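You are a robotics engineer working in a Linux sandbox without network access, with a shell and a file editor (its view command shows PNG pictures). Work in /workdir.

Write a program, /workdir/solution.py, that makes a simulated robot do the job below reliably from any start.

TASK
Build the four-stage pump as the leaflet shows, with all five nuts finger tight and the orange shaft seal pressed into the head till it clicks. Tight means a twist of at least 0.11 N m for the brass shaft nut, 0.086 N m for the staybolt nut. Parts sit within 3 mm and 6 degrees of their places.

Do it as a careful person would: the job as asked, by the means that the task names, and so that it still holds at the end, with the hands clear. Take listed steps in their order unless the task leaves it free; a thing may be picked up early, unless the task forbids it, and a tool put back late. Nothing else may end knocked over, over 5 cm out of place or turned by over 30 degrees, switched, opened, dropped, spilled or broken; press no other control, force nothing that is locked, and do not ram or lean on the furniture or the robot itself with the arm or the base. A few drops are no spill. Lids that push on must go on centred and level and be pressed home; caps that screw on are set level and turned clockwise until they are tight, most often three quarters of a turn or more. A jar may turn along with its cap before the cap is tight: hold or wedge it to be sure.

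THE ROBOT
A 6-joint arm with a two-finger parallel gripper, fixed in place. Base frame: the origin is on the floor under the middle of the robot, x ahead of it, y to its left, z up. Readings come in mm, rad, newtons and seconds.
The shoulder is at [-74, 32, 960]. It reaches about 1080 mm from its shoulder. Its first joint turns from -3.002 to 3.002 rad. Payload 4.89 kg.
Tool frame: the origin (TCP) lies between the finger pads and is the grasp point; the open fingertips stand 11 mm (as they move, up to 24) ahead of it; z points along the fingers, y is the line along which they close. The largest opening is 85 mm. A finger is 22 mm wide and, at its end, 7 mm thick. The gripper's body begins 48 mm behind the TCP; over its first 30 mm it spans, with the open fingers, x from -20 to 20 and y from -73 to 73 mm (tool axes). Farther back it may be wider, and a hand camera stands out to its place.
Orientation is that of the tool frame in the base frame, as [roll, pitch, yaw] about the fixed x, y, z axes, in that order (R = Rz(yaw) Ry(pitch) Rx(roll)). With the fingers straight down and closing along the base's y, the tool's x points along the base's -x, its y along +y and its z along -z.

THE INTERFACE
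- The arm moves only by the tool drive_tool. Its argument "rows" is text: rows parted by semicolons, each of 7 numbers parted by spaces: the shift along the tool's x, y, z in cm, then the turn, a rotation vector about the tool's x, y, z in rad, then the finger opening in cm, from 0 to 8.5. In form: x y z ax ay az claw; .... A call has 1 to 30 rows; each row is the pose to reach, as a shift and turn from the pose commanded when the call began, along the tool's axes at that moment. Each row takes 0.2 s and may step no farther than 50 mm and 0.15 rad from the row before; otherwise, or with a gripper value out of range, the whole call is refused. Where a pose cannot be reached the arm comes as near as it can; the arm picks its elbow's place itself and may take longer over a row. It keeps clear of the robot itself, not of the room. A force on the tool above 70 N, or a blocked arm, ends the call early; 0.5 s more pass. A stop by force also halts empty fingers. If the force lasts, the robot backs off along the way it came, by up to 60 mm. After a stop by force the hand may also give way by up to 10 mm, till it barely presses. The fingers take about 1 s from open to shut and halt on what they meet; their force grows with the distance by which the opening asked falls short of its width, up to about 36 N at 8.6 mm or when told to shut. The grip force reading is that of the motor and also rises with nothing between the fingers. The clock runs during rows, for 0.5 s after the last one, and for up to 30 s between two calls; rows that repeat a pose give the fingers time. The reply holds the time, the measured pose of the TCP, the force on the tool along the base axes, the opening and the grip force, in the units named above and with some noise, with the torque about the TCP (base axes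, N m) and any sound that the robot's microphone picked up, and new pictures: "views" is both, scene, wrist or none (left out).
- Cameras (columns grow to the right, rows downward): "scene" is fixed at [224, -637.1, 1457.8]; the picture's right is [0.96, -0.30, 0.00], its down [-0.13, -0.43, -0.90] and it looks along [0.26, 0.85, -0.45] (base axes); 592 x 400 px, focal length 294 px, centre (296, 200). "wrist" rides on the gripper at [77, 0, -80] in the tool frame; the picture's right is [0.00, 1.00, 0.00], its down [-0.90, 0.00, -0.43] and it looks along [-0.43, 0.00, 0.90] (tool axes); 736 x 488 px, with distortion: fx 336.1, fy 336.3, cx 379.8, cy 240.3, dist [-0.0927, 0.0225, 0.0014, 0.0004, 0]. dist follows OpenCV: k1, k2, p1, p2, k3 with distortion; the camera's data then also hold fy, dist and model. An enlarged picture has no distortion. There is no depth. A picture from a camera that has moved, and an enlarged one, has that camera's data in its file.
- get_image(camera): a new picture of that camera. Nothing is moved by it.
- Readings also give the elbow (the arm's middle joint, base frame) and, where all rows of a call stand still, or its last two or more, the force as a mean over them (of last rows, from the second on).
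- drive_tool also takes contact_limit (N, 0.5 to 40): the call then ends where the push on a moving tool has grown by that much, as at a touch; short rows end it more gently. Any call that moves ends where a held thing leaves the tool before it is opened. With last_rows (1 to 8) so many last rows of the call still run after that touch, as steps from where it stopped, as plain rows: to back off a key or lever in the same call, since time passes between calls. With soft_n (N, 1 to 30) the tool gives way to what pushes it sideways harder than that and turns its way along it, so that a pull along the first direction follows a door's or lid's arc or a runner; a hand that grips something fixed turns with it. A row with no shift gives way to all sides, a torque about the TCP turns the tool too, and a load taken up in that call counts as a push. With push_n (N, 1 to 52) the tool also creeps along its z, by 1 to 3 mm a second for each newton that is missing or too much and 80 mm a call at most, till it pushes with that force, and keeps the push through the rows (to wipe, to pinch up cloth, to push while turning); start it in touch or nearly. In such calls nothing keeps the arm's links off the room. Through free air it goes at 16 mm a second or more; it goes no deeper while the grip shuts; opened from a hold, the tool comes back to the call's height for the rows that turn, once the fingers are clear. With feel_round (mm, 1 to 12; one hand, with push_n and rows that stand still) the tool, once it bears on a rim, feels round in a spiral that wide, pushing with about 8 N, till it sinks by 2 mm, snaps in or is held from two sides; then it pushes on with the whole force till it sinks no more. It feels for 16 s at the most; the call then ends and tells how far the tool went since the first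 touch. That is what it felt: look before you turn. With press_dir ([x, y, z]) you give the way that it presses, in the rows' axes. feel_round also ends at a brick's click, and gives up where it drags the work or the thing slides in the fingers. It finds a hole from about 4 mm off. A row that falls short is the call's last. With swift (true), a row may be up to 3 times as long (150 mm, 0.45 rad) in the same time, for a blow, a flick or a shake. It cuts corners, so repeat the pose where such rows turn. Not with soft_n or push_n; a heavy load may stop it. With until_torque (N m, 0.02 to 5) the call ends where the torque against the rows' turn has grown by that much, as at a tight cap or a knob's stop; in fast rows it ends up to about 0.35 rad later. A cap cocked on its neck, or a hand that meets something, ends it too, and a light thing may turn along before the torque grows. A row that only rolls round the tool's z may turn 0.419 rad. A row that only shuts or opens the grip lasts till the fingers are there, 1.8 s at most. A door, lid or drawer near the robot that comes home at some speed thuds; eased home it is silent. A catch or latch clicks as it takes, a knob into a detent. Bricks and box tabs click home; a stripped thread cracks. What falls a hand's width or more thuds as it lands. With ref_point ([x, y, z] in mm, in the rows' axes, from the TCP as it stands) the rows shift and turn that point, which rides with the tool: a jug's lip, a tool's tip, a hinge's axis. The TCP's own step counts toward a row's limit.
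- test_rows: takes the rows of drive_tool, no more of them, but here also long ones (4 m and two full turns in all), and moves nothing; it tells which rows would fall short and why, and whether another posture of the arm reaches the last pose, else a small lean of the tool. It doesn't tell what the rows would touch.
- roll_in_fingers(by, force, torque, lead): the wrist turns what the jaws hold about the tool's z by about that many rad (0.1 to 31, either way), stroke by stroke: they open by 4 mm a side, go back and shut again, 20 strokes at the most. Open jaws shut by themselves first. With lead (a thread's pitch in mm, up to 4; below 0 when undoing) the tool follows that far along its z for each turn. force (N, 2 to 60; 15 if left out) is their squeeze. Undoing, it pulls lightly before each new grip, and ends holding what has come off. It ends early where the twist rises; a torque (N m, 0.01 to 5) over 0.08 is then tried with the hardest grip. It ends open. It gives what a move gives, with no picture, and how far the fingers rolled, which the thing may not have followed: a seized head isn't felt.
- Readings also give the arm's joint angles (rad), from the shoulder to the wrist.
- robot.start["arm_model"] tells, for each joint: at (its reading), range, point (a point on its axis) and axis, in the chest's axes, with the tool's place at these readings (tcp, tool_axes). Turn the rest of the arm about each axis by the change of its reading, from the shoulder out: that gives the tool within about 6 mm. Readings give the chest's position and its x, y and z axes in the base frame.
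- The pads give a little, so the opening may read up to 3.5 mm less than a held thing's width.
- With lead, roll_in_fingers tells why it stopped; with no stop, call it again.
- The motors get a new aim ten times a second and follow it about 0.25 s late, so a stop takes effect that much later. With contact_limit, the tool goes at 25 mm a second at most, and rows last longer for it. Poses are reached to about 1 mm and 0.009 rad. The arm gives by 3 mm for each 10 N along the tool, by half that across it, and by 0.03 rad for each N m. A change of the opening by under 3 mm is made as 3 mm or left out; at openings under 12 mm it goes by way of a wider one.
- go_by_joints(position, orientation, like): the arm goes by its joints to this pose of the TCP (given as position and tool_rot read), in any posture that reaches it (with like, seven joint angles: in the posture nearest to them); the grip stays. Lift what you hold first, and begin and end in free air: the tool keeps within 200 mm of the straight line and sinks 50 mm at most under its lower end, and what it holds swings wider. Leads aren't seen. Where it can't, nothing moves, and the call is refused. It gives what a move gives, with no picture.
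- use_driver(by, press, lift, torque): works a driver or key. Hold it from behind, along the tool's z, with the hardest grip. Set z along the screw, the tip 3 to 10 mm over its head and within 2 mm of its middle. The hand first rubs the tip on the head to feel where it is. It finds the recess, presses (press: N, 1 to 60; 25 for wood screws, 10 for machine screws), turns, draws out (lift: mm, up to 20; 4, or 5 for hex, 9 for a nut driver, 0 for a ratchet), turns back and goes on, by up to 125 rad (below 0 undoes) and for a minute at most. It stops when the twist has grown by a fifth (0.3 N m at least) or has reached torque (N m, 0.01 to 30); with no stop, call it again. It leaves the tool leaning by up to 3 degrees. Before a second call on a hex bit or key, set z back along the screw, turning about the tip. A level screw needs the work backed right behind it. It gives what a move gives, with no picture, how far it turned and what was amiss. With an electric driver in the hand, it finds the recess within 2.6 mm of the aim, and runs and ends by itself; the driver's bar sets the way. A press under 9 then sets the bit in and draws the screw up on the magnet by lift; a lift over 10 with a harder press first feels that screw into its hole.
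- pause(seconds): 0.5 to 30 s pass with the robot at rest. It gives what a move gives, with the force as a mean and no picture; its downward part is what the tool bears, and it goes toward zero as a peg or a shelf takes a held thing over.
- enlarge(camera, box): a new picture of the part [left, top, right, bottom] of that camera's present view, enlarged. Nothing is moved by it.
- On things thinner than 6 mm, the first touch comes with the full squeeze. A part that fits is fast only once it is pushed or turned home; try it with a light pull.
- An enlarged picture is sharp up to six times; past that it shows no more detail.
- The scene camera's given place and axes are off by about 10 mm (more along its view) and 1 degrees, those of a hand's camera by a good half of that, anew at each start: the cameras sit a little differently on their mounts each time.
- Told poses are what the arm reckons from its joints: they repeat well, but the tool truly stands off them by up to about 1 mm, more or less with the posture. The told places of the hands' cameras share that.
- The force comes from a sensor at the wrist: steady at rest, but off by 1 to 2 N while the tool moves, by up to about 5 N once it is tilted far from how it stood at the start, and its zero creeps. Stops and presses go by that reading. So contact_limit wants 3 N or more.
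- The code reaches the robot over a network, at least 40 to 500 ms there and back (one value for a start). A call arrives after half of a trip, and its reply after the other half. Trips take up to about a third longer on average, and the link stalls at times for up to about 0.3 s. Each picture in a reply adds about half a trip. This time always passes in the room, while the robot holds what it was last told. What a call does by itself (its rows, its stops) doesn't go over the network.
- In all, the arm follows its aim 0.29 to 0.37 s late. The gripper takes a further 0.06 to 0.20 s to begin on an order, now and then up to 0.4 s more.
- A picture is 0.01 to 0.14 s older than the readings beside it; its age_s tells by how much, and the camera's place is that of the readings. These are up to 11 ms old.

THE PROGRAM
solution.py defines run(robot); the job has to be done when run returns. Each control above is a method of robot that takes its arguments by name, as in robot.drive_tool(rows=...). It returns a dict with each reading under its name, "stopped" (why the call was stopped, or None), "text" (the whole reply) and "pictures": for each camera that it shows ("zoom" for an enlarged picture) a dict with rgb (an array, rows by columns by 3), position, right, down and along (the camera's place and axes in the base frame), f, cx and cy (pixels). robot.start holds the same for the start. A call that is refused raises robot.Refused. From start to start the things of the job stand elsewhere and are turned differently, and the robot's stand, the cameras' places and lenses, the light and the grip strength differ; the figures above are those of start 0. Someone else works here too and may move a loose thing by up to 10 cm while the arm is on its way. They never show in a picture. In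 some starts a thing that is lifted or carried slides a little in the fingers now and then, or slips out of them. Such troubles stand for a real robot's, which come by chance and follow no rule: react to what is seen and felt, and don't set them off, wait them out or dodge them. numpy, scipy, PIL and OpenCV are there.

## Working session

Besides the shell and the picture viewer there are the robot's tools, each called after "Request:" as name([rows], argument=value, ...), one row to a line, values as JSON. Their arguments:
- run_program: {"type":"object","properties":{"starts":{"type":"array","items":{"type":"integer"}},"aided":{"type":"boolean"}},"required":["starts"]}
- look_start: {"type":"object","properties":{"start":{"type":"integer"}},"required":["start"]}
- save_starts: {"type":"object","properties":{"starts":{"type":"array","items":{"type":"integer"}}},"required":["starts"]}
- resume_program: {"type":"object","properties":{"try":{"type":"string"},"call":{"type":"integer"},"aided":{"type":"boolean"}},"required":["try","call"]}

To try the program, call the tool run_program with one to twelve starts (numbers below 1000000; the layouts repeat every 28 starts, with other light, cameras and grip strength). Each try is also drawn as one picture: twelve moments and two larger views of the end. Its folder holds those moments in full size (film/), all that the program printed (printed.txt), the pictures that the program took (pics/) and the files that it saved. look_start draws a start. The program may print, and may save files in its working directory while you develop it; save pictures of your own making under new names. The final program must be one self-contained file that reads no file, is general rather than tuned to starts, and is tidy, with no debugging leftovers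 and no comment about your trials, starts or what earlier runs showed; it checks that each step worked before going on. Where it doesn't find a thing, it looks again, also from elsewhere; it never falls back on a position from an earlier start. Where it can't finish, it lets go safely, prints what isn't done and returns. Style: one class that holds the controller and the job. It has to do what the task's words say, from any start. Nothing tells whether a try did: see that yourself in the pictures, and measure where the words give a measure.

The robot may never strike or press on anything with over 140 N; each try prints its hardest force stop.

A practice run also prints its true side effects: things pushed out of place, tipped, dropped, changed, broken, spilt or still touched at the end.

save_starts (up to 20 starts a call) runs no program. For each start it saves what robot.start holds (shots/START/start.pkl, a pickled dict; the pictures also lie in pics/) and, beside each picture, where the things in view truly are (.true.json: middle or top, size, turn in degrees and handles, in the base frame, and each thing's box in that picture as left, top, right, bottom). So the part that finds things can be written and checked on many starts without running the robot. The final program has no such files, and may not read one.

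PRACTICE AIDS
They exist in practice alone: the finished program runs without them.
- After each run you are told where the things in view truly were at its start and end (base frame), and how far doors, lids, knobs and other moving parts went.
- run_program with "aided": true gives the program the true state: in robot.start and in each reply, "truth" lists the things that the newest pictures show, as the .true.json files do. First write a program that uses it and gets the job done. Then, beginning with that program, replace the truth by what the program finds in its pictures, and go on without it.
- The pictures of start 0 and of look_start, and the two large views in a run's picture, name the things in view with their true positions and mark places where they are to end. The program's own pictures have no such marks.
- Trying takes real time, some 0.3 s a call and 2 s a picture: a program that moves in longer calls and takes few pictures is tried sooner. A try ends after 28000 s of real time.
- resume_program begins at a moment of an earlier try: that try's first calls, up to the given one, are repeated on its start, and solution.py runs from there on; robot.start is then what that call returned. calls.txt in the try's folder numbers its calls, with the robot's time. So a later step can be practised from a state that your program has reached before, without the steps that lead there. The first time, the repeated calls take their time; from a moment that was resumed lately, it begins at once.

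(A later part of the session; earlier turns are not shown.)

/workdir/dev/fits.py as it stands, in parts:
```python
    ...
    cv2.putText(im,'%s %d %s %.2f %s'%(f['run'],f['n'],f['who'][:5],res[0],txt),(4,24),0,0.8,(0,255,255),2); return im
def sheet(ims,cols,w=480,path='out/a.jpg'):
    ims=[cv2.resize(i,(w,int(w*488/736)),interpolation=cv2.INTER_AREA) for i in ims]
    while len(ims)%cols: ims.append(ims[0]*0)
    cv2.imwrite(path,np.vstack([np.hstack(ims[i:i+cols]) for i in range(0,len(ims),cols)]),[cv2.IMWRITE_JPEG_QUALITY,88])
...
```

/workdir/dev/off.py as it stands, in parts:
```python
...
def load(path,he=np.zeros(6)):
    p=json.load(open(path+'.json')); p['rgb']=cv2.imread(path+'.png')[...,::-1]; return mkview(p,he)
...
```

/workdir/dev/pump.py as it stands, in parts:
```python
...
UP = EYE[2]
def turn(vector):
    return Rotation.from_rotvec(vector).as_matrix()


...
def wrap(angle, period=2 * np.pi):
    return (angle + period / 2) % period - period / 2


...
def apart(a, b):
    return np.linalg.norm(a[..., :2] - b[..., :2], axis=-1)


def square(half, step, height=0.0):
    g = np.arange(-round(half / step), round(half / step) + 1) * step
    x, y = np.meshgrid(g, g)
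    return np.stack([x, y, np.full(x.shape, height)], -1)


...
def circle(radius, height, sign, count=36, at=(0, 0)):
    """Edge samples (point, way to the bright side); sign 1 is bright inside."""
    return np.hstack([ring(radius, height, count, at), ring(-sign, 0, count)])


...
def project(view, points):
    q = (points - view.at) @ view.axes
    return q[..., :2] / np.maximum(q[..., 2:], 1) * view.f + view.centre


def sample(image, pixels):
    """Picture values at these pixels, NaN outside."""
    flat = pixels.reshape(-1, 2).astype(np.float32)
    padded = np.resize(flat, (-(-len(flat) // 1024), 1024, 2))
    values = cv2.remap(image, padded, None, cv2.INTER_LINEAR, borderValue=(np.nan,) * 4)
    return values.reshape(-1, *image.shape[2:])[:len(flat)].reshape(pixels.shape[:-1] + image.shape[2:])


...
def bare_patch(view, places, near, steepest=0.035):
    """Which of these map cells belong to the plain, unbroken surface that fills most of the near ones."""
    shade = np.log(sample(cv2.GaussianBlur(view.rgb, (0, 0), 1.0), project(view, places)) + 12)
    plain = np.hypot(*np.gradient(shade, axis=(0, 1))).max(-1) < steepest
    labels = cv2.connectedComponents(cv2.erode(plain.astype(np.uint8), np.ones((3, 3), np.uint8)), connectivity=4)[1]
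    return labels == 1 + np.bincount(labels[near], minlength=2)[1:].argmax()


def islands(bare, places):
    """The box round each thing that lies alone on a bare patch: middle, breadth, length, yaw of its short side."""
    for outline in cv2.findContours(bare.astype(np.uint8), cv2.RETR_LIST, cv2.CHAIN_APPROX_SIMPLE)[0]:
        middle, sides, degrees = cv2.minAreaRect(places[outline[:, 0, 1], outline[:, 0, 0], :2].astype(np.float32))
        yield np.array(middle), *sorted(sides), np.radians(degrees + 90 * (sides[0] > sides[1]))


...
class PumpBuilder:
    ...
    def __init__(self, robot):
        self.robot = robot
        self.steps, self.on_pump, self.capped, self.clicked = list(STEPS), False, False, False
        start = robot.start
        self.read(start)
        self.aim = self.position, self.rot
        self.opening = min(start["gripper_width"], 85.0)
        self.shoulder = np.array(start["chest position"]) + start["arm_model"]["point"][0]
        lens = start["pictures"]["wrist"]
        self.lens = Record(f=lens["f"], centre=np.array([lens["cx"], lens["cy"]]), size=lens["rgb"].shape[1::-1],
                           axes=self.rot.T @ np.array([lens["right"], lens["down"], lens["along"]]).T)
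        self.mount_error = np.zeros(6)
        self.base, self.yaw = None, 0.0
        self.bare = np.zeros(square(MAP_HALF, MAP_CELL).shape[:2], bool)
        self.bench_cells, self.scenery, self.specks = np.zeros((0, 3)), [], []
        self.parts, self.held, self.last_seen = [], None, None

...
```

Request:
run_program(starts=[21,6,63,75,89,71], aided=true)

```text
start 21: the program ran to its end; ended at 248 s after 135 calls; force stops 0; side effects: none; picture: runs/050_start21/film.png
truly, at the start (base frame, mm): stage chamber middle [592.0, 58.0, 753.0], turned 129.0 degrees; stage impeller middle [548.0, -262.0, 746.0], turned 47.0 degrees; spacer sleeve middle [755.0, 21.0, 745.0], turned 25.0 degrees; stage chamber middle [626.0, 171.0, 753.0], turned -85.0 degrees; stage impeller middle [678.0, -577.0, 746.0], turned -170.0 degrees; spacer sleeve middle [338.0, -90.0, 745.0], turned -3.0 degrees; stage chamber middle [469.0, 103.0, 753.0], turned 87.0 degrees; stage impeller middle [647.0, -97.0, 746.0], turned 143.0 degrees; spacer sleeve middle [815.0, 194.0, 745.0], turned 162.0 degrees; stage chamber middle [359.0, 114.0, 753.0], turned 137.0 degrees; stage impeller middle [406.0, -561.0, 746.0], turned -25.0 degrees; outer jacket middle [539.0, 402.0, 786.0], turned 101.0 degrees; pump head middle [678.0, -271.0, 752.0], turned 140.0 degrees; orange shaft seal middle [346.0, -139.0, 745.0], turned -125.0 degrees; staybolt nut middle [423.0, -426.0, 745.0], turned 147.0 degrees; staybolt nut middle [443.0, -336.0, 745.0], turned -65.0 degrees
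truly, at the end (base frame, mm): stage chamber middle [592.0, 58.0, 753.0], turned 129.0 degrees; stage impeller middle [548.0, -262.0, 746.0], turned 47.0 degrees; spacer sleeve middle [755.0, 21.0, 745.0], turned 25.0 degrees; stage chamber middle [626.0, 171.0, 753.0], turned -85.0 degrees; stage impeller middle [678.0, -577.0, 746.0], turned -170.0 degrees; spacer sleeve middle [338.0, -90.0, 745.0], turned -3.0 degrees; stage chamber middle [469.0, 103.0, 753.0], turned 87.0 degrees; stage impeller middle [647.0, -97.0, 746.0], turned 143.0 degrees; stage impeller middle [406.0, -561.0, 746.0], turned -25.0 degrees; outer jacket middle [487.0, 414.0, 786.0], turned 102.0 degrees; pump head middle [678.0, -271.0, 752.0], turned 140.0 degrees; orange shaft seal middle [346.0, -139.0, 745.0], turned -125.0 degrees; staybolt nut middle [423.0, -426.0, 745.0], turned 147.0 degrees; staybolt nut middle [443.0, -336.0, 745.0], turned -65.0 degrees; staybolt nut middle [558.0, -416.0, 748.0], turned 50.0 degrees; staybolt nut middle [624.0, -380.0, 745.0], turned -55.0 degrees
staybolt nut laid [] missing ['staybolt nut'] specks 6 NOT FOUND [] missing ['staybolt nut']
shaft nut laid [([-3.0, 4.0, 9.0], 90)] missing ['shaft nut', 'staybolt nut'] specks 3 the shaft nut stood on its rim [([11.0, 12.0, 9.0], 90)] missing ['shaft nut', 'staybolt nut']
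seal ERR the arm was stopped on its way
Stopped: checked. Not done: chamber, impeller, sleeve, chamber, impeller, sleeve, chamber, impeller, sleeve, chamber, impeller, shaft nut, jacket, head, staybolt nut, staybolt nut, staybolt nut, staybolt nut, seal.
[]

start 6: the program ran to its end; ended at 334 s after 173 calls; force stops 0; side effects: none; picture: runs/050_start6/film.png
truly, at the start (base frame, mm): stage chamber middle [76.0, 770.0, 753.0], turned -117.0 degrees; stage impeller middle [668.0, 236.0, 746.0], turned 157.0 degrees; stage chamber middle [396.0, 942.0, 753.0], turned -3.0 degrees; stage impeller middle [343.0, 447.0, 746.0], turned 103.0 degrees; spacer sleeve middle [526.0, 648.0, 745.0], turned 121.0 degrees; stage chamber middle [329.0, 827.0, 753.0], turned -49.0 degrees; stage impeller middle [783.0, 371.0, 746.0], turned 22.0 degrees; spacer sleeve middle [410.0, 748.0, 745.0], turned 145.0 degrees; stage chamber middle [253.0, 652.0, 753.0], turned -108.0 degrees; stage impeller middle [537.0, 360.0, 746.0], turned 8.0 degrees; outer jacket middle [99.0, 911.0, 786.0], turned 43.0 degrees; pump head middle [840.0, 253.0, 752.0], turned -62.0 degrees; brass shaft nut middle [295.0, 560.0, 745.0], turned -173.0 degrees; orange shaft seal middle [473.0, 701.0, 745.0], turned -47.0 degrees; staybolt nut middle [558.0, 758.0, 745.0], turned 162.0 degrees; staybolt nut middle [609.0, 300.0, 745.0], turned 48.0 degrees
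truly, at the end (base frame, mm): stage chamber middle [76.0, 770.0, 753.0], turned -117.0 degrees; stage impeller middle [668.0, 236.0, 746.0], turned 157.0 degrees; spacer sleeve middle [303.0, 679.0, 745.0], turned 62.0 degrees; stage chamber middle [396.0, 942.0, 753.0], turned -3.0 degrees; stage impeller middle [343.0, 447.0, 746.0], turned 103.0 degrees; spacer sleeve middle [526.0, 648.0, 745.0], turned 121.0 degrees; stage chamber middle [329.0, 827.0, 753.0], turned -49.0 degrees; stage impeller middle [783.0, 371.0, 746.0], turned 22.0 degrees; spacer sleeve middle [410.0, 748.0, 745.0], turned 145.0 degrees; stage chamber middle [253.0, 652.0, 753.0], turned -108.0 degrees; stage impeller middle [537.0, 360.0, 746.0], turned 8.0 degrees; outer jacket middle [99.0, 911.0, 786.0], turned 43.0 degrees; pump head middle [840.0, 253.0, 752.0], turned -62.0 degrees; brass shaft nut middle [544.0, 437.0, 749.0], turned 133.0 degrees; orange shaft seal middle [601.0, 352.0, 745.0], turned 26.0 degrees; staybolt nut middle [558.0, 758.0, 745.0], turned 162.0 degrees
sleeve ERR the sleeve slipped out of the fingers
staybolt nut ERR the arm was stopped on its way
shaft nut laid [([4.0, -5.0, 8.0], 90)] missing ['shaft nut'] specks 6 NOT FOUND [([4.0, -5.0, 8.0], 90)] missing ['shaft nut']
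seal laid [([0.0, 1.0, 11.0], 90)] missing ['seal', 'shaft nut'] specks 7 the seal stood on its rim [([-10.0, -5.0, 4.0], 0)] missing ['shaft nut']
Stopped: checked. Not done: chamber, impeller, sleeve, chamber, impeller, sleeve, chamber, impeller, sleeve, chamber, impeller, shaft nut, jacket, head, staybolt nut, staybolt nut, staybolt nut, staybolt nut, seal.
[]

start 63: the program ran to its end; ended at 340 s after 194 calls; force stops 0; side effects: none; picture: runs/050_start63/film.png
truly, at the start (base frame, mm): stage chamber middle [618.0, -370.0, 753.0], turned 173.0 degrees; stage impeller middle [279.0, -326.0, 746.0], turned 159.0 degrees; spacer sleeve middle [303.0, -494.0, 745.0], turned 157.0 degrees; stage chamber middle [548.0, -112.0, 753.0], turned -109.0 degrees; stage impeller middle [387.0, -551.0, 746.0], turned -43.0 degrees; spacer sleeve middle [279.0, -120.0, 745.0], turned 2.0 degrees; stage chamber middle [502.0, -241.0, 753.0], turned 13.0 degrees; stage impeller middle [296.0, -231.0, 746.0], turned 151.0 degrees; stage chamber middle [370.0, -118.0, 753.0], turned -72.0 degrees; stage impeller middle [487.0, -696.0, 746.0], turned -16.0 degrees; outer jacket middle [475.0, 10.0, 786.0], turned 173.0 degrees; pump head middle [553.0, -543.0, 752.0], turned 52.0 degrees; brass shaft nut middle [610.0, 54.0, 745.0], turned -88.0 degrees; orange shaft seal middle [256.0, -486.0, 745.0], turned -177.0 degrees; staybolt nut middle [524.0, -796.0, 745.0], turned 35.0 degrees; staybolt nut middle [338.0, -794.0, 745.0], turned 16.0 degrees
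truly, at the end (base frame, mm): stage chamber middle [618.0, -370.0, 753.0], turned 173.0 degrees; stage impeller middle [279.0, -326.0, 746.0], turned 159.0 degrees; spacer sleeve middle [303.0, -494.0, 745.0], turned 157.0 degrees; stage chamber middle [548.0, -112.0, 753.0], turned -109.0 degrees; stage impeller middle [387.0, -551.0, 746.0], turned -43.0 degrees; spacer sleeve middle [279.0, -120.0, 745.0], turned 2.0 degrees; stage chamber middle [502.0, -241.0, 753.0], turned 13.0 degrees; stage impeller middle [296.0, -231.0, 746.0], turned 151.0 degrees; spacer sleeve middle [513.0, 106.0, 745.0], turned -38.0 degrees; stage chamber middle [370.0, -118.0, 753.0], turned -72.0 degrees; stage impeller middle [487.0, -696.0, 746.0], turned -16.0 degrees; outer jacket middle [475.0, 10.0, 786.0], turned 173.0 degrees; pump head middle [553.0, -543.0, 752.0], turned 52.0 degrees; brass shaft nut middle [625.0, 55.0, 749.0], turned -85.0 degrees; orange shaft seal middle [336.0, -602.0, 752.0], turned -156.0 degrees; staybolt nut middle [246.0, -614.0, 745.0], turned -82.0 degrees
sleeve laid [] missing ['sleeve'] specks 4 the sleeve stood on its rim [([-14.0, -3.0, 5.0], 0)] missing []
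staybolt nut laid [] missing ['staybolt nut'] specks 5 NOT FOUND [] missing ['staybolt nut']
shaft nut laid [([-0.0, -6.0, 9.0], 90)] missing ['shaft nut', 'staybolt nut'] specks 5 the shaft nut stood on its rim [([18.0, -4.0, 9.0], 90)] missing ['shaft nut', 'staybolt nut']
seal ERR the arm was stopped on its way
Stopped: checked. Not done: chamber, impeller, sleeve, chamber, impeller, sleeve, chamber, impeller, sleeve, chamber, impeller, shaft nut, jacket, head, staybolt nut, staybolt nut, staybolt nut, staybolt nut, seal.
[]

start 75: the program ran to its end; ended at 310 s after 171 calls; force stops 0; side effects: ms seal on the floor; picture: runs/050_start75/film.png
truly, at the start (base frame, mm): stage chamber middle [794.0, -545.0, 753.0], turned -102.0 degrees; stage impeller middle [387.0, -483.0, 746.0], turned -146.0 degrees; spacer sleeve middle [670.0, -309.0, 745.0], turned -138.0 degrees; stage chamber middle [930.0, -423.0, 753.0], turned 112.0 degrees; stage impeller middle [465.0, -419.0, 746.0], turned 4.0 degrees; spacer sleeve middle [650.0, -218.0, 745.0], turned -16.0 degrees; stage chamber middle [689.0, -453.0, 753.0], turned 114.0 degrees; stage impeller middle [309.0, -848.0, 746.0], turned 116.0 degrees; spacer sleeve middle [709.0, -184.0, 745.0], turned -116.0 degrees; stage chamber middle [570.0, -367.0, 753.0], turned -35.0 degrees; stage impeller middle [298.0, -616.0, 746.0], turned -51.0 degrees; outer jacket middle [975.0, -223.0, 786.0], turned -144.0 degrees; pump head middle [649.0, -668.0, 752.0], turned 64.0 degrees; orange shaft seal middle [482.0, -759.0, 745.0], turned -106.0 degrees; staybolt nut middle [448.0, -603.0, 745.0], turned -83.0 degrees; staybolt nut middle [407.0, -739.0, 745.0], turned -146.0 degrees
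truly, at the end (base frame, mm): stage chamber middle [794.0, -545.0, 753.0], turned -102.0 degrees; stage impeller middle [387.0, -483.0, 746.0], turned -146.0 degrees; spacer sleeve middle [656.0, -293.0, 750.0], turned -123.0 degrees; stage chamber middle [930.0, -423.0, 753.0], turned 112.0 degrees; stage impeller middle [465.0, -419.0, 746.0], turned 4.0 degrees; spacer sleeve middle [650.0, -218.0, 745.0], turned -16.0 degrees; stage chamber middle [689.0, -453.0, 753.0], turned 114.0 degrees; stage impeller middle [309.0, -848.0, 746.0], turned 116.0 degrees; spacer sleeve middle [709.0, -184.0, 745.0], turned -116.0 degrees; stage chamber middle [570.0, -367.0, 753.0], turned -35.0 degrees; stage impeller middle [298.0, -616.0, 746.0], turned -51.0 degrees; outer jacket middle [975.0, -223.0, 786.0], turned -144.0 degrees; pump head middle [649.0, -668.0, 752.0], turned 64.0 degrees; brass shaft nut middle [733.0, -96.0, 745.0], turned -163.0 degrees; orange shaft seal middle [402.0, -174.0, 12.0], turned -124.0 degrees; staybolt nut middle [448.0, -603.0, 745.0], turned -83.0 degrees
sleeve ERR the arm was stopped on its way
staybolt nut laid [] missing ['sleeve', 'staybolt nut'] specks 6 NOT FOUND [] missing ['sleeve', 'staybolt nut']
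shaft nut ERR the arm was stopped on its way
seal laid [] missing ['seal', 'sleeve', 'staybolt nut'] specks 2 the seal stood on its rim [] missing ['seal', 'sleeve', 'staybolt nut']
Stopped: checked. Not done: chamber, impeller, sleeve, chamber, impeller, sleeve, chamber, impeller, sleeve, chamber, impeller, shaft nut, jacket, head, staybolt nut, staybolt nut, staybolt nut, staybolt nut, seal.
[]

start 89: the program ran to its end; ended at 169 s after 106 calls; force stops 0; side effects: ms nut2 is still touched; picture: runs/050_start89/film.png
truly, at the start (base frame, mm): stage chamber middle [383.0, 485.0, 753.0], turned 89.0 degrees; stage impeller middle [495.0, 366.0, 746.0], turned 52.0 degrees; stage chamber middle [523.0, 815.0, 753.0], turned -133.0 degrees; stage impeller middle [998.0, 247.0, 746.0], turned 53.0 degrees; stage chamber middle [476.0, 662.0, 753.0], turned 134.0 degrees; stage impeller middle [903.0, 340.0, 746.0], turned -130.0 degrees; stage chamber middle [662.0, 653.0, 753.0], turned -167.0 degrees; stage impeller middle [692.0, 456.0, 746.0], turned 133.0 degrees; outer jacket middle [343.0, 852.0, 786.0], turned -103.0 degrees; pump head middle [832.0, 477.0, 752.0], turned 64.0 degrees; brass shaft nut middle [468.0, 869.0, 745.0], turned -19.0 degrees; orange shaft seal middle [862.0, 180.0, 745.0], turned -88.0 degrees; staybolt nut middle [864.0, 247.0, 745.0], turned -165.0 degrees; staybolt nut middle [713.0, 560.0, 745.0], turned 152.0 degrees; staybolt nut middle [729.0, 298.0, 745.0], turned 71.0 degrees; staybolt nut middle [632.0, 336.0, 745.0], turned -139.0 degrees
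truly, at the end (base frame, mm): stage chamber middle [383.0, 485.0, 753.0], turned 89.0 degrees; stage impeller middle [495.0, 366.0, 746.0], turned 52.0 degrees; stage chamber middle [523.0, 815.0, 753.0], turned -133.0 degrees; stage impeller middle [998.0, 247.0, 746.0], turned 53.0 degrees; stage chamber middle [476.0, 662.0, 753.0], turned 134.0 degrees; stage impeller middle [903.0, 340.0, 746.0], turned -130.0 degrees; spacer sleeve middle [678.0, 272.0, 745.0], turned -134.0 degrees; stage chamber middle [662.0, 653.0, 753.0], turned -167.0 degrees; stage impeller middle [692.0, 456.0, 746.0], turned 133.0 degrees; outer jacket middle [343.0, 852.0, 786.0], turned -103.0 degrees; pump head middle [832.0, 477.0, 752.0], turned 64.0 degrees; brass shaft nut middle [468.0, 869.0, 745.0], turned -19.0 degrees; orange shaft seal middle [862.0, 180.0, 745.0], turned -88.0 degrees; staybolt nut middle [864.0, 247.0, 745.0], turned -165.0 degrees; staybolt nut middle [729.0, 299.0, 765.0], turned 72.0 degrees; staybolt nut middle [632.0, 336.0, 745.0], turned -139.0 degrees
sleeve laid [([1.0, 0.0, 10.0], 90)] missing ['sleeve'] specks 6 the sleeve stood on its rim [([17.0, 6.0, 4.0], 180)] missing []
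The hand could not get clear: there is no room for the staybolt nut.
Stopped: there is no room for the staybolt nut. Not done: chamber, impeller, sleeve, chamber, impeller, sleeve, chamber, impeller, sleeve, chamber, impeller, shaft nut, jacket, head, staybolt nut, staybolt nut, staybolt nut, staybolt nut, seal.
[]

start 71: the program ran to its end; ended at 115 s after 66 calls; force stops 0; side effects: ms sleeve1 is still touched; picture: runs/050_start71/film.png
truly, at the start (base frame, mm): stage chamber middle [458.0, 764.0, 753.0], turned 79.0 degrees; stage impeller middle [618.0, 793.0, 746.0], turned 139.0 degrees; spacer sleeve middle [479.0, 400.0, 745.0], turned -79.0 degrees; stage chamber middle [411.0, 896.0, 753.0], turned -78.0 degrees; stage impeller middle [409.0, 457.0, 746.0], turned 170.0 degrees; spacer sleeve middle [319.0, 543.0, 745.0], turned 137.0 degrees; stage chamber middle [281.0, 622.0, 753.0], turned 71.0 degrees; stage impeller middle [632.0, 317.0, 746.0], turned 18.0 degrees; spacer sleeve middle [90.0, 837.0, 745.0], turned 80.0 degrees; stage chamber middle [195.0, 746.0, 753.0], turned 75.0 degrees; stage impeller middle [629.0, 446.0, 746.0], turned -44.0 degrees; outer jacket middle [235.0, 937.0, 786.0], turned 70.0 degrees; pump head middle [686.0, 560.0, 752.0], turned -59.0 degrees; brass shaft nut middle [340.0, 681.0, 745.0], turned 95.0 degrees; orange shaft seal middle [546.0, 512.0, 745.0], turned -27.0 degrees; staybolt nut middle [784.0, 249.0, 745.0], turned 15.0 degrees
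truly, at the end (base frame, mm): stage chamber middle [458.0, 764.0, 753.0], turned 79.0 degrees; stage impeller middle [618.0, 793.0, 746.0], turned 139.0 degrees; stage chamber middle [411.0, 896.0, 753.0], turned -78.0 degrees; stage impeller middle [409.0, 457.0, 746.0], turned 170.0 degrees; spacer sleeve middle [319.0, 543.0, 766.0], turned 137.0 degrees; stage chamber middle [281.0, 622.0, 753.0], turned 71.0 degrees; stage impeller middle [632.0, 317.0, 746.0], turned 18.0 degrees; spacer sleeve middle [90.0, 837.0, 745.0], turned 80.0 degrees; stage chamber middle [195.0, 746.0, 753.0], turned 75.0 degrees; stage impeller middle [629.0, 446.0, 746.0], turned -44.0 degrees; outer jacket middle [235.0, 937.0, 786.0], turned 70.0 degrees; pump head middle [686.0, 560.0, 752.0], turned -59.0 degrees; brass shaft nut middle [340.0, 681.0, 745.0], turned 95.0 degrees; orange shaft seal middle [546.0, 512.0, 745.0], turned -27.0 degrees; staybolt nut middle [784.0, 249.0, 745.0], turned 15.0 degrees; staybolt nut middle [816.0, 503.0, 745.0], turned 103.0 degrees
The hand could not get clear: there is no room for the sleeve.
Stopped: there is no room for the sleeve. Not done: chamber, impeller, sleeve, chamber, impeller, sleeve, chamber, impeller, sleeve, chamber, impeller, shaft nut, jacket, head, staybolt nut, staybolt nut, staybolt nut, staybolt nut, seal.
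[]
```

```bash
cd /workdir; tail -32 runs/050_start75/log.txt | cut -c1-220; ls runs/050_start75/pics | tail -40 | tr '\n' ' '; grep -n "LETGO\|SURVEY" runs/050_start63/log.txt runs/050_start21/log.txt runs/050_start6/log.txt | cut -c1-150; grep -n enlarge runs/050_start63/calls.txt | sed -n 1,200p | awk '{print $1,$2,$3,$4,$5,$6,$7,$8}' | tail -5
```

```text
 126  228.1     drive  [ 479.  -751.2  769.6] F [0.7, 0.7, 0.6] w 23.5 
 127  230.0     drive  [ 479.3 -751.8  789.6] F [0.6, 1.3, -1.2] w 23.5 
 127  231.5 SET DOWN
 128  231.5     test would fall short: row 14, 15, 16 (row 14: joint 3 at its end (1 is at the shoulder); short by 10.0 mm and 0.052 rad; no clear posture reaches the last
 129  231.5     test would fall short: row 14, 15, 16 (row 14: joint 3 at its end (1 is at the shoulder); short by 22.0 mm and 0.087 rad; no clear posture reaches the last
 130  231.5     test would fall short: row 15, 16 (row 15: joint 3 at its end (1 is at the shoulder); short by 31.0 mm and 0.122 rad; no clear posture reaches the last pos
 132  231.5     drive  [ 525.2 -276.1  802.6] F [-0.3, -0.7, -0.1] w 23.5 
 133  240.4     drive  [ 515.1 -247.3  795.2] F [0.1, -0.2, 0.1] w 23.5 
 134  241.7     drive {'contact_limit': 5} [ 515.3 -248.   757.2] F [-0.8, 0.0, 0.7] w 23.5 
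 134  244.1 LETGO seal [-179.81 -249.83   -2.73] held [-2.57  0.   31.7 ]
 135  244.1     drive  [ 515.3 -248.   757.3] F [-0.7, -0.1, 0.1] w 32.8 heard: thud, thud
 136  245.8     drive  [ 515.1 -248.1  869.1] F [-0.2, -0.6, -0.5] w 32.5 
 136  247.2 SURVEY ['seal', 'shaft nut', 'sleeve', 'staybolt nut'] 0.0
 137  247.2     drive  [ 414.2 -193.6 1099.7] F [-0.1, 0.3, -0.9] w 85.2 
 143  251.3 fit identify seal 0.62 [734.73 -96.69 739.93] d [0.4  0.8  0.04] turn [0. 0. 0.]
 143  251.3 fit identify shaft nut 0.96 [734.81 -97.32 739.86] d [ 0.49  0.17 -0.02] turn [ 0.    0.   17.12]
 143  251.3 TILTED spacer sleeve [-252.76  -95.36   11.11] 90
 143  251.3 TILTED brass shaft nut [-448.73 -181.62    5.11] 180
 143  251.3 TILTED orange shaft seal [-158.25 -358.44 -727.89] 90
 144  251.3 fit identify sleeve 0.22 [555.59 -88.44 739.9 ] d [-1.68 -0.6   0.02] turn [0. 0. 0.]
 145  251.3     drive  [ 502.6 -494.8 1099.5] F [0.1, 0.0, -0.3] w 85.2 
 150  264.0 SURVEYED missing ['seal', 'sleeve', 'staybolt nut'] 16 base [ 540.93 -540.35  739.89] -0.7925663606958081
 152  264.0     drive  [ 684.4 -222.3  890.2] F [-0.1, -0.6, -0.2] w 85.2 
 154  276.1     drive  [ 642.5 -297.7  875.2] F [0.7, 0.1, 0.4] w 4.0 
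 155  282.6     drive  [ 634.  -309.8  819.8] F [0.3, -0.4, 0.1] w 4.0 
 156  284.6     drive {'contact_limit': 5} [ 633.8 -309.8  784.7] F [0.1, -0.1, -0.2] w 4.0 
 157  286.9     drive {'contact_limit': 5} [ 646.  -289.3  784.9] F [0.2, 0.0, 0.0] w 4.0 
 158  288.7     drive  [ 646.6 -288.9  875.3] F [0.4, -0.1, -0.2] w 4.0 
 158  290.0 SURVEY ['seal', 'sleeve', 'staybolt nut'] 0.0
 159  290.0     drive  [ 564.9 -249.5 1099.7] F [-0.2, 0.0, -0.4] w 85.2 
 165  295.2     drive  [ 502.3 -494.9 1099.6] F [0.1, 0.2, -0.1] w 85.2 
 170  304.0 SURVEYED missing ['seal', 'sleeve', 'staybolt nut'] 16 base [ 540.93 -540.35  739.89] -0.7925663606958081
172_zoom.json 172_zoom.png 173_zoom.json 173_zoom.png 175_zoom.json 175_zoom.png 176_zoom.json 176_zoom.png 177_zoom.json 177_zoom.png 178_zoom.json 178_zoom.png 179_zoom.json 179_zoom.png 181_wrist.json 181_wrist.png 183_zoom.json 183_zoom.png 191_zoom.json 191_zoom.png 192_zoom.json 192_zoom.png 193_zoom.json 193_zoom.png 194_zoom.json 194_zoom.png 195_zoom.json 195_zoom.png 198_zoom.json 198_zoom.png 199_zoom.json 199_zoom.png 200_zoom.json 200_zoom.png 201_zoom.json 201_zoom.png 202_zoom.json 202_zoom.png 203_wrist.json 203_wrist.png runs/050_start63/log.txt:12:  22   43.7 SURVEY ['head', 'jacket', 'chamber', 'impeller', 'seal', 'shaft nut', 'sleeve', 'staybolt nut'] 0.0
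runs/050_start63/log.txt:39:  59   84.7 SURVEYED missing [] 19 base [ 415.45 -400.38  739.91] -0.0036630522680383497
runs/050_start63/log.txt:50:  68  117.4 LETGO sleeve [-510.    110.02    4.45] held [-1.96 -0.03 29.66]
runs/050_start63/log.txt:53:  70  120.4 SURVEY ['sleeve'] 0.0
runs/050_start63/log.txt:59:  84  132.1 SURVEYED missing ['sleeve'] 18 base [ 415.45 -400.38  739.91] -0.0036630522680383497
runs/050_start63/log.txt:66:  92  153.3 SURVEY ['sleeve'] 0.0
runs/050_start63/log.txt:70:  99  156.2 SURVEYED missing [] 19 base [ 415.45 -400.38  739.91] -0.0036630522680383497
runs/050_start63/log.txt:83: 111  191.8 LETGO staybolt nut [-390.26  169.95    6.  ] held [-0.88 -0.   28.45]
runs/050_start63/log.txt:86: 113  194.8 SURVEY ['staybolt nut'] 0.0
runs/050_start63/log.txt:89: 125  206.9 SURVEYED missing ['staybolt nut'] 18 base [ 415.45 -400.38  739.91] -0.0036630522680383497
runs/050_start63/log.txt:92: 129  218.3 SURVEY ['staybolt nut'] 0.0
runs/050_start63/log.txt:95: 136  226.3 SURVEYED missing ['staybolt nut'] 18 base [ 415.45 -400.38  739.91] -0.0036630522680383497
runs/050_start63/log.txt:105: 145  251.6 LETGO shaft nut [-459.7   189.62    5.62] held [-0.93 -0.03 28.87]
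runs/050_start63/log.txt:108: 147  254.6 SURVEY ['shaft nut', 'staybolt nut'] 0.0
runs/050_start63/log.txt:111: 159  269.4 SURVEYED missing ['shaft nut', 'staybolt nut'] 17 base [ 415.45 -400.38  739.91] -0.0036630522680383497
runs/050_start63/log.txt:118: 167  294.1 SURVEY ['shaft nut', 'staybolt nut'] 0.0
runs/050_start63/log.txt:121: 179  306.7 SURVEYED missing ['shaft nut', 'staybolt nut'] 17 base [ 415.45 -400.38  739.91] -0.0036630522680383497
runs/050_start63/log.txt:132: 189  333.5 LETGO seal [199.85 -79.72   2.41] held [-3.07 -0.01 31.27]
runs/050_start63/log.txt:135: 191  336.2 SURVEY ['seal', 'shaft nut', 'staybolt nut'] 0.0
runs/050_start21/log.txt:11:  20   39.1 SURVEY ['head', 'jacket', 'chamber', 'impeller', 'seal', 'shaft nut', 'sleeve', 'staybolt nut'] 0.0
runs/050_start21/log.txt:38:  59   87.8 SURVEYED missing [] 19 base [ 514.76 -100.46  740.06] 0.0017264152607542828
runs/050_start21/log.txt:48:  67  117.9 LETGO staybolt nut [319.59  40.33   5.58] held [-0.66  0.01 28.95]
runs/050_start21/log.txt:51:  69  121.2 SURVEY ['staybolt nut'] 0.0
runs/050_start21/log.txt:54:  81  134.4 SURVEYED missing ['staybolt nut'] 18 base [ 514.76 -100.46  740.06] 0.0017264152607542828
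runs/050_start21/log.txt:56:  84  143.4 SURVEY ['staybolt nut'] 0.0
runs/050_start21/log.txt:58:  90  148.3 SURVEYED missing ['staybolt nut'] 18 base [ 514.76 -100.46  740.06] 0.0017264152607542828
runs/050_start21/log.txt:68:  99  174.9 LETGO shaft nut [-389.97   69.75    5.42] held [-0.7   0.   29.22]
runs/050_start21/log.txt:71: 101  178.1 SURVEY ['shaft nut', 'staybolt nut'] 0.0
runs/050_start21/log.txt:74: 113  194.7 SURVEYED missing ['shaft nut', 'staybolt nut'] 17 base [ 514.76 -100.46  740.06] 0.0017264152607542828
runs/050_start21/log.txt:81: 121  223.1 SURVEY ['shaft nut', 'staybolt nut'] 0.0
runs/050_start21/log.txt:84: 133  236.6 SURVEYED missing ['shaft nut', 'staybolt nut'] 17 base [ 514.76 -100.46  740.06] 0.0017264152607542828
runs/050_start6/log.txt:11:  20   45.2 SURVEY ['head', 'jacket', 'chamber', 'impeller', 'seal', 'shaft nut', 'sleeve', 'staybolt nut'] 0.0
runs/050_start6/log.txt:36:  57   95.4 SURVEYED missing [] 19 base [434.2  576.75 740.52] 0.7832680828994398
runs/050_start6/log.txt:61:  79  155.4 LETGO staybolt nut [190.15 -11.12   5.81] held [-0.27  0.01 28.7 ]
runs/050_start6/log.txt:64:  81  158.6 SURVEY ['sleeve', 'staybolt nut'] 0.0
runs/050_start6/log.txt:82:  97  191.0 LETGO shaft nut [170.2  -20.72  10.56] held [-1.25 -0.01 28.63]
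runs/050_start6/log.txt:85:  99  194.7 SURVEY ['shaft nut', 'sleeve', 'staybolt nut'] 0.0
runs/050_start6/log.txt:92: 113  215.7 SURVEYED missing ['shaft nut'] 18 base [434.2  576.75 740.52] 0.7832680828994398
runs/050_start6/log.txt:93: 114  215.7 SURVEY ['shaft nut'] 0.0
runs/050_start6/log.txt:95: 120  227.9 SURVEYED missing ['shaft nut'] 18 base [434.2  576.75 740.52] 0.7832680828994398
runs/050_start6/log.txt:114: 138  271.1 LETGO seal [279.61 -30.71   2.69] held [-2.83 -0.01 30.78]
runs/050_start6/log.txt:117: 140  274.8 SURVEY ['seal', 'shaft nut'] 0.0
runs/050_start6/log.txt:120: 152  288.9 SURVEYED missing ['seal', 'shaft nut'] 17 base [434.2  576.75 740.52] 0.7832680828994398
runs/050_start6/log.txt:126: 159  312.7 SURVEY ['seal', 'shaft nut'] 0.0
runs/050_start6/log.txt:131: 172  327.1 SURVEYED missing ['shaft nut'] 18 base [434.2  576.75 740.52] 0.7832680828994398
176:176 307.1 s enlarge    
177:177 308.4 s enlarge    
178:178 309.8 s enlarge    
179:179 311.1 s enlarge    
182:182 317.2 s enlarge    
```

```bash
cd /workdir; cat > dev/maps.py <<'E'
import sys,pickle,glob; sys.path.insert(0,'dev')
from pump import *
import pump; sys.modules['solution']=pump
tiles=[]
for f in sys.argv[1:]:
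    st=pickle.load(open(f,'rb')); bare=np.unpackbits(st['bare'])[:901*901].reshape(901,901).astype(bool)
    im=np.dstack([bare*np.uint8(110)]*3)
    R=turn(UP*(st['yaw']-np.pi/2))
    for c in (st['bench_cells']-st['base'])@R: cv2.circle(im,(int(c[0]/2+450),int(c[1]/2+450)),2,(0,255,0),-1)
    c=(st['shoulder']-st['base'])@R; cv2.circle(im,(int(c[0]/2+450),int(c[1]/2+450)),8,(0,0,255),-1)
    im=cv2.resize(im[::-1][150:750],(450,300),interpolation=cv2.INTER_AREA); cv2.putText(im,f.split('/')[1],(4,14),0,0.5,(255,255,255)); tiles.append(im)
while len(tiles)%4: tiles.append(tiles[0]*0)
cv2.imwrite('out/a.jpg',np.vstack([np.hstack(tiles[i:i+4]) for i in range(0,len(tiles),4)]))
E
python3 dev/maps.py runs/050_start*/state00.pkl runs/047_start{22,67,77,91}/state18.pkl runs/047_start89/state08.pkl runs/047_start75/state18.pkl
```

```text
Traceback (most recent call last):
  File "/workdir/dev/maps.py", line 6, in <module>
    st=pickle.load(open(f,'rb')); bare=np.unpackbits(st['bare'])[:901*901].reshape(901,901).astype(bool)
                   ~~~~^^^^^^^^
FileNotFoundError: [Errno 2] No such file or directory: 'runs/050_start*/state00.pkl'
```

View /workdir/out/a.jpg

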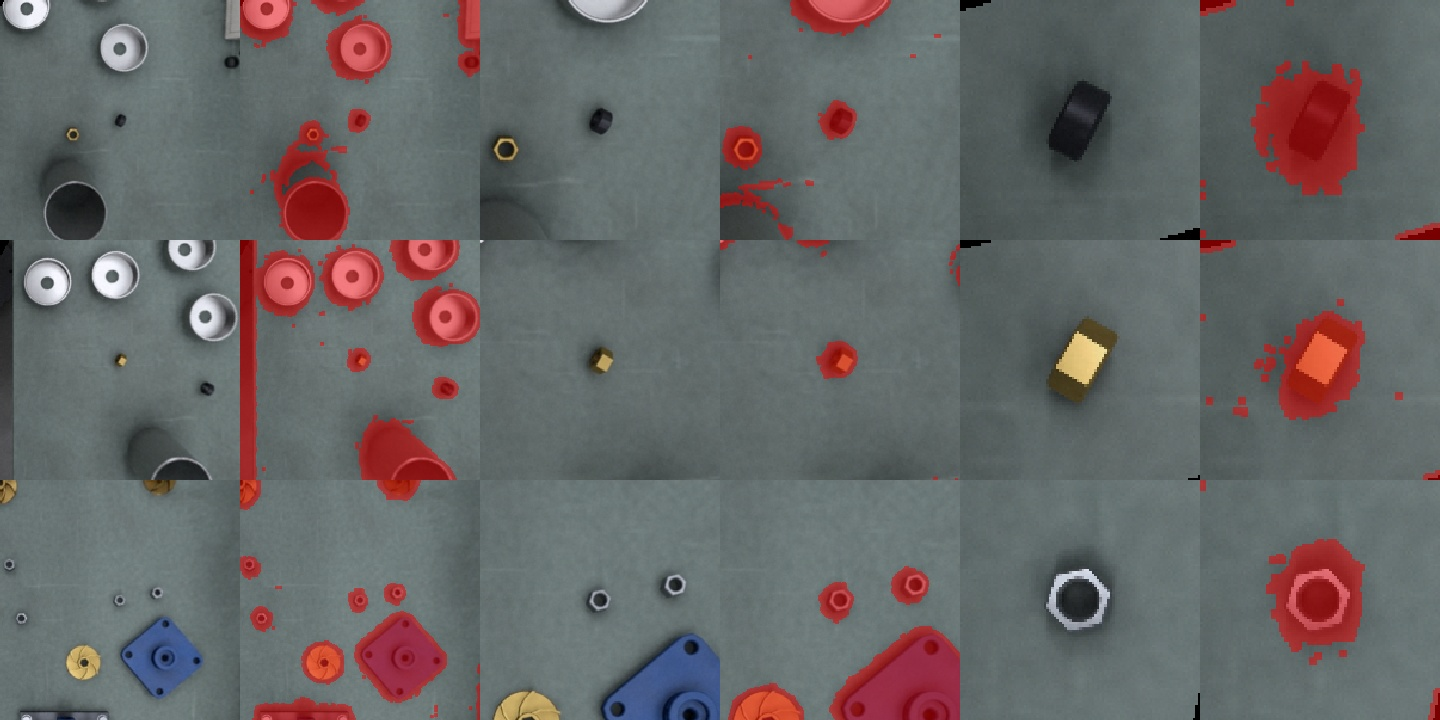

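```bash
cd /workdir; python3 dev/maps.py runs/047_start{22,67,77,91,75,21,6,63,71}/state18.pkl runs/047_start89/state08.pkl runs/048_start6/state07.pkl runs/030_start37/state13.pkl
```

```text
(no output)
```

View /workdir/out/a.jpg

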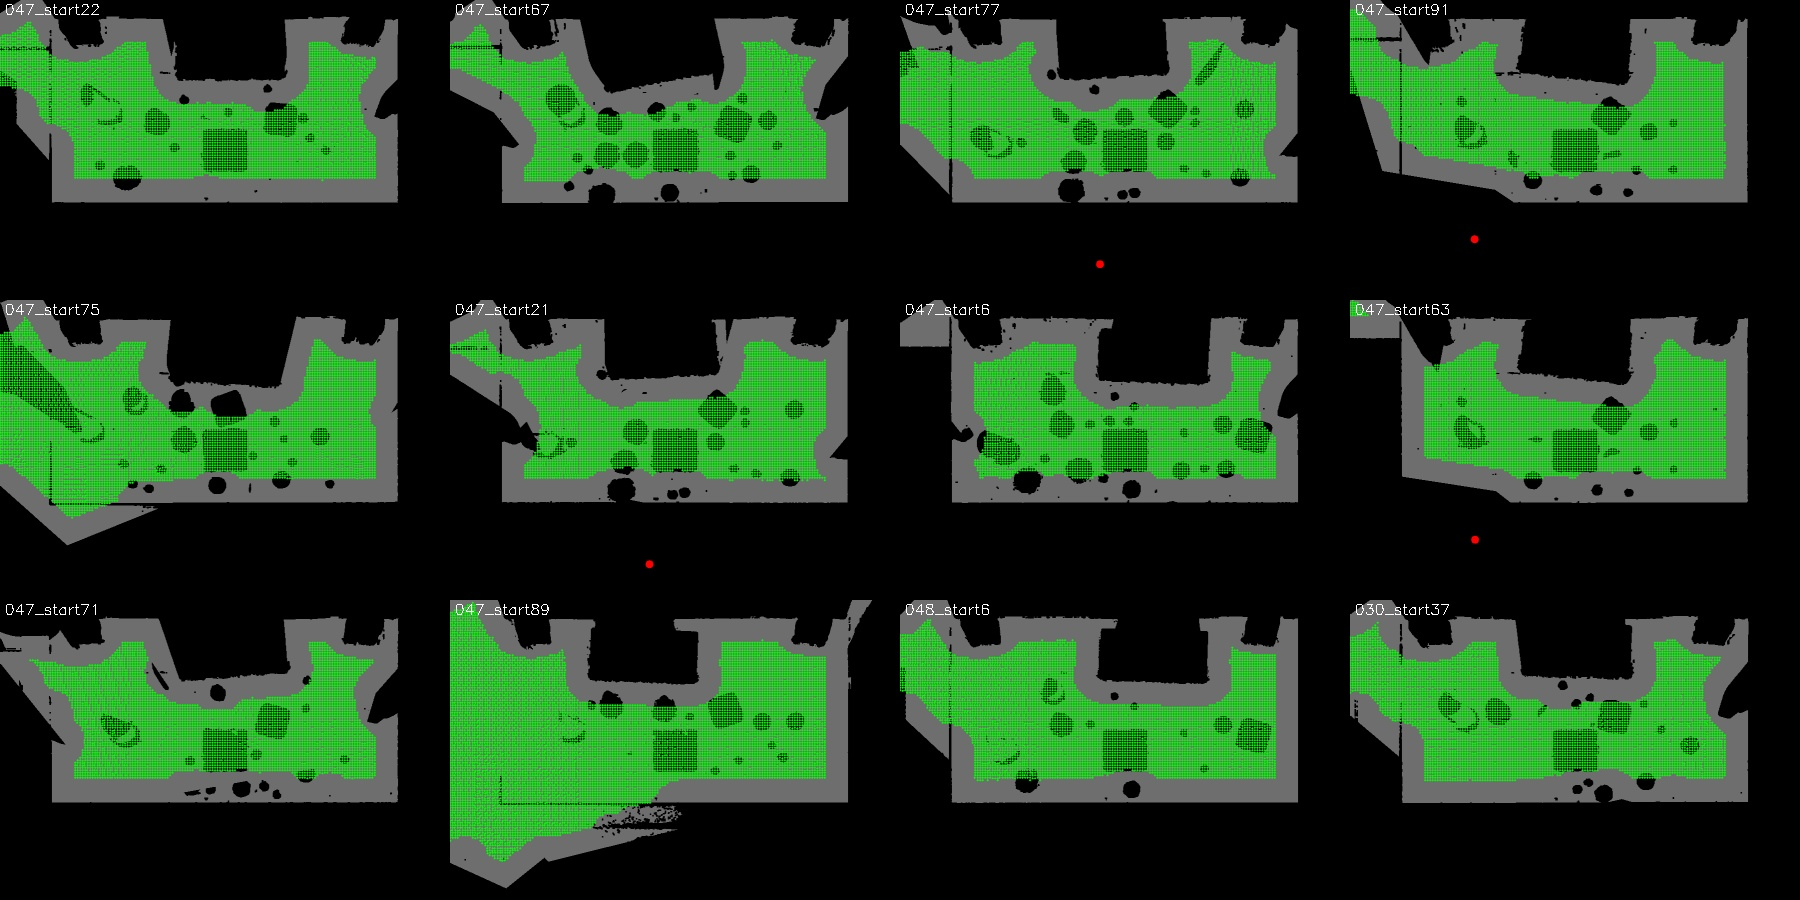

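```bash
cd /workdir; cat > dev/isl2.py <<'E'
import sys,json,glob; sys.path.insert(0,'dev')
from pump import *
from PIL import Image
def views(pat):
    for f in sorted(glob.glob(pat)):
        j=json.load(open(f))
        if abs(j['position'][2]-970)<6 and j['f']>900:
            yield f,Record(rgb=np.asarray(Image.open(f[:-4]+'png').convert('RGB')).astype(np.float32),at=np.array(j['position']),axes=np.array([j[k] for k in('right','down','along')]).T,f=j['f'],centre=np.array([j['cx'],j['cy']]))
if __name__=='__main__':
  tiles=[]
  for f,v in views('runs/050_start*/pics/*_zoom.json'):
    sp=np.r_[v.at[:2],740]; cells=square(35,0.4,10)+sp
    m=bare_patch(v,cells,apart(cells,sp)<35,0.1)
    print(f[5:-10],[(round(a,1),round(b,1),round(np.degrees(wrap(y,np.pi)))) for c,a,b,y in islands(m,cells) if b>8 and b<50])
    im=np.nan_to_num(sample(v.rgb,project(v,cells))).astype(np.uint8); im2=im.copy(); im2[~m]=im2[~m]//2+[120,0,0]
    tiles.append(np.vstack([im,im2]))
  cv2.imwrite('out/a.jpg',np.hstack(tiles)[...,::-1])
E
python3 dev/isl2.py
```

```text
050_start21/pics/104 [(12.4, 13.9, -45)]
050_start21/pics/143 [(14.3, 24.9, 29)]
050_start6/pics/189 [(16.8, 27.8, 34)]
050_start63/pics/109 [(13.4, 23.6, 14)]
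050_start63/pics/156 [(12.8, 13.2, -90)]
050_start63/pics/194 [(15.5, 24.8, 5)]
050_start75/pics/124 [(12.3, 13.3, 82), (16.6, 23.3, -31)]
050_start75/pics/183 [(12.4, 15.7, 82), (16.5, 23.3, -32)]
050_start89/pics/106 [(16.1, 23.4, 25)]
```

View /workdir/out/a.jpg

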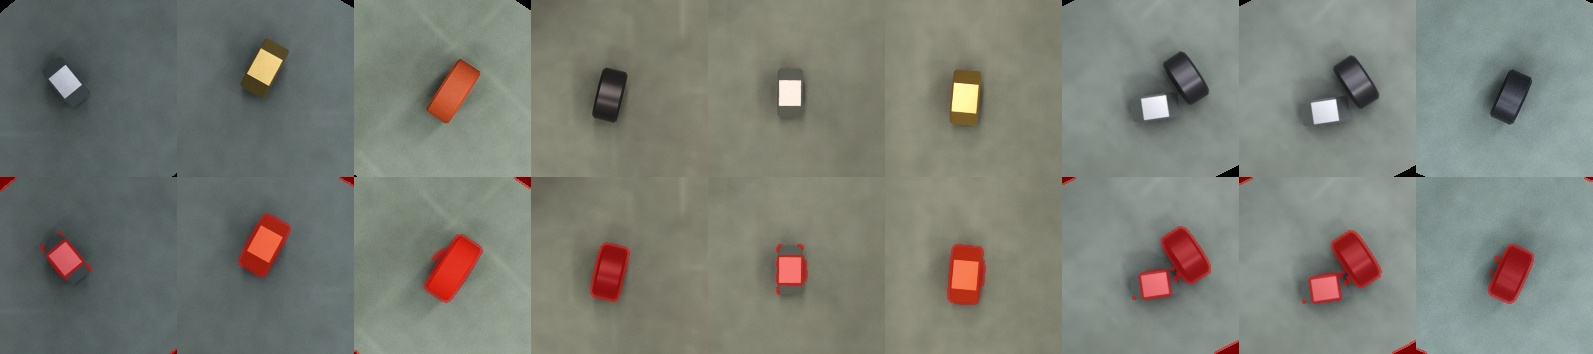

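```bash
cd /workdir; cat > dev/isl3.py <<'E'
import sys,json,glob; sys.path.insert(0,'dev')
from pump import *
from PIL import Image
T={6:[(544,437)],21:[(558,-416)],63:[(625,55),(336,-602)],75:[(656,-293)]}
for s,pts in T.items():
    fs=[f for f in sorted(glob.glob(f'runs/050_start{s}/pics/*_zoom.json')) if json.load(open(f))['f']<400 and abs(json.load(open(f))['position'][2]-1180)<8][-3:]
    for f in fs:
        j=json.load(open(f))
        v=Record(rgb=np.asarray(Image.open(f[:-4]+'png').convert('RGB')).astype(np.float32),at=np.array(j['position']),axes=np.array([j[k] for k in('right','down','along')]).T,f=j['f'],centre=np.array([j['cx'],j['cy']]))
        st=v.at+v.axes[:,2]*(740-v.at[2])/v.axes[2,2]; places=square(400,2)+st
        for th in (0.035,0.08,0.12,0.18):
            m=bare_patch(v,places,apart(places,st)<160,th); I=[(c,a,b) for c,a,b,y in islands(m,places) if a>12 and b<55 and apart(c,st)<240]
            print(f[5:-10],th,len(I),[(int(apart(np.array(p),st)),[(int(apart(c,np.array(p))),round(a),round(b)) for c,a,b in I if apart(c,np.array(p))<25]) for p in pts],sorted(round(a) for c,a,b in I))
E
python3 dev/isl3.py
```

```text
050_start6/pics/181 0.035 3 [(206, [])] [38, 40, 42]
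050_start6/pics/181 0.08 4 [(206, [])] [30, 33, 34, 34]
050_start6/pics/181 0.12 4 [(206, [])] [28, 30, 34, 34]
050_start6/pics/181 0.18 6 [(206, [])] [21, 22, 23, 23, 31, 32]
050_start6/pics/196 0.035 3 [(115, [])] [13, 38, 47]
050_start6/pics/196 0.08 2 [(115, [])] [31, 40]
050_start6/pics/196 0.12 2 [(115, [])] [26, 38]
050_start6/pics/196 0.18 4 [(115, [(19, 33, 55)])] [17, 22, 32, 33]
050_start6/pics/203 0.035 3 [(206, [])] [38, 40, 42]
050_start6/pics/203 0.08 4 [(206, [])] [14, 30, 33, 36]
050_start6/pics/203 0.12 4 [(206, [])] [27, 30, 32, 33]
050_start6/pics/203 0.18 6 [(206, [])] [20, 22, 24, 28, 32, 33]
050_start21/pics/134 0.035 1 [(308, [])] [42]
050_start21/pics/134 0.08 1 [(308, [])] [36]
050_start21/pics/134 0.12 2 [(308, [])] [30, 34]
050_start21/pics/134 0.18 9 [(308, [])] [13, 16, 16, 18, 22, 24, 32, 32, 42]
050_start21/pics/150 0.035 3 [(732, [])] [14, 14, 42]
050_start21/pics/150 0.08 1 [(732, [])] [34]
050_start21/pics/150 0.12 1 [(732, [])] [32]
050_start21/pics/150 0.18 2 [(732, [])] [28, 32]
050_start21/pics/157 0.035 1 [(308, [])] [42]
050_start21/pics/157 0.08 1 [(308, [])] [36]
050_start21/pics/157 0.12 2 [(308, [])] [28, 32]
050_start21/pics/157 0.18 6 [(308, [])] [16, 18, 20, 22, 32, 42]
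050_start63/pics/186 0.035 2 [(509, []), (219, [])] [41, 45]
050_start63/pics/186 0.08 3 [(509, []), (219, [])] [14, 34, 38]
050_start63/pics/186 0.12 3 [(509, []), (219, [])] [28, 32, 38]
050_start63/pics/186 0.18 15 [(509, []), (219, [])] [14, 15, 20, 22, 23, 24, 24, 24, 28, 30, 30, 31, 32, 34, 38]
050_start63/pics/201 0.035 4 [(25, [(3, 42, 45)]), (730, [])] [18, 36, 42, 42]
050_start63/pics/201 0.08 3 [(25, [(5, 34, 36)]), (730, [])] [28, 34, 34]
050_start63/pics/201 0.12 4 [(25, [(5, 32, 34)]), (730, [])] [26, 32, 32, 34]
050_start63/pics/201 0.18 5 [(25, [(6, 28, 32)]), (730, [])] [20, 22, 28, 30, 30]
050_start63/pics/208 0.035 2 [(508, []), (219, [])] [41, 48]
050_start63/pics/208 0.08 2 [(508, []), (219, [])] [36, 40]
050_start63/pics/208 0.12 4 [(508, []), (219, [])] [26, 32, 34, 36]
050_start63/pics/208 0.18 17 [(508, []), (219, [])] [12, 14, 14, 16, 22, 22, 24, 24, 24, 26, 28, 30, 30, 32, 32, 36, 38]
050_start75/pics/175 0.035 0 [(305, [])] []
050_start75/pics/175 0.08 2 [(305, [])] [28, 54]
050_start75/pics/175 0.12 6 [(305, [])] [22, 24, 25, 27, 32, 50]
050_start75/pics/175 0.18 11 [(305, [])] [16, 20, 22, 22, 22, 23, 23, 23, 30, 30, 38]
050_start75/pics/191 0.035 4 [(31, [])] [14, 42, 42, 42]
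050_start75/pics/191 0.08 4 [(31, [(6, 35, 49)])] [34, 34, 34, 35]
050_start75/pics/191 0.12 6 [(31, [(6, 34, 42)])] [31, 32, 32, 32, 34, 34]
050_start75/pics/191 0.18 10 [(31, [(6, 31, 40)])] [13, 14, 21, 23, 28, 28, 28, 30, 30, 31]
050_start75/pics/198 0.035 2 [(308, [])] [35, 36]
050_start75/pics/198 0.08 3 [(308, [])] [13, 28, 52]
050_start75/pics/198 0.12 5 [(308, [])] [24, 24, 24, 32, 50]
050_start75/pics/198 0.18 17 [(308, [])] [14, 15, 15, 15, 16, 20, 20, 21, 22, 22, 22, 22, 28, 30, 30, 33, 38]
```

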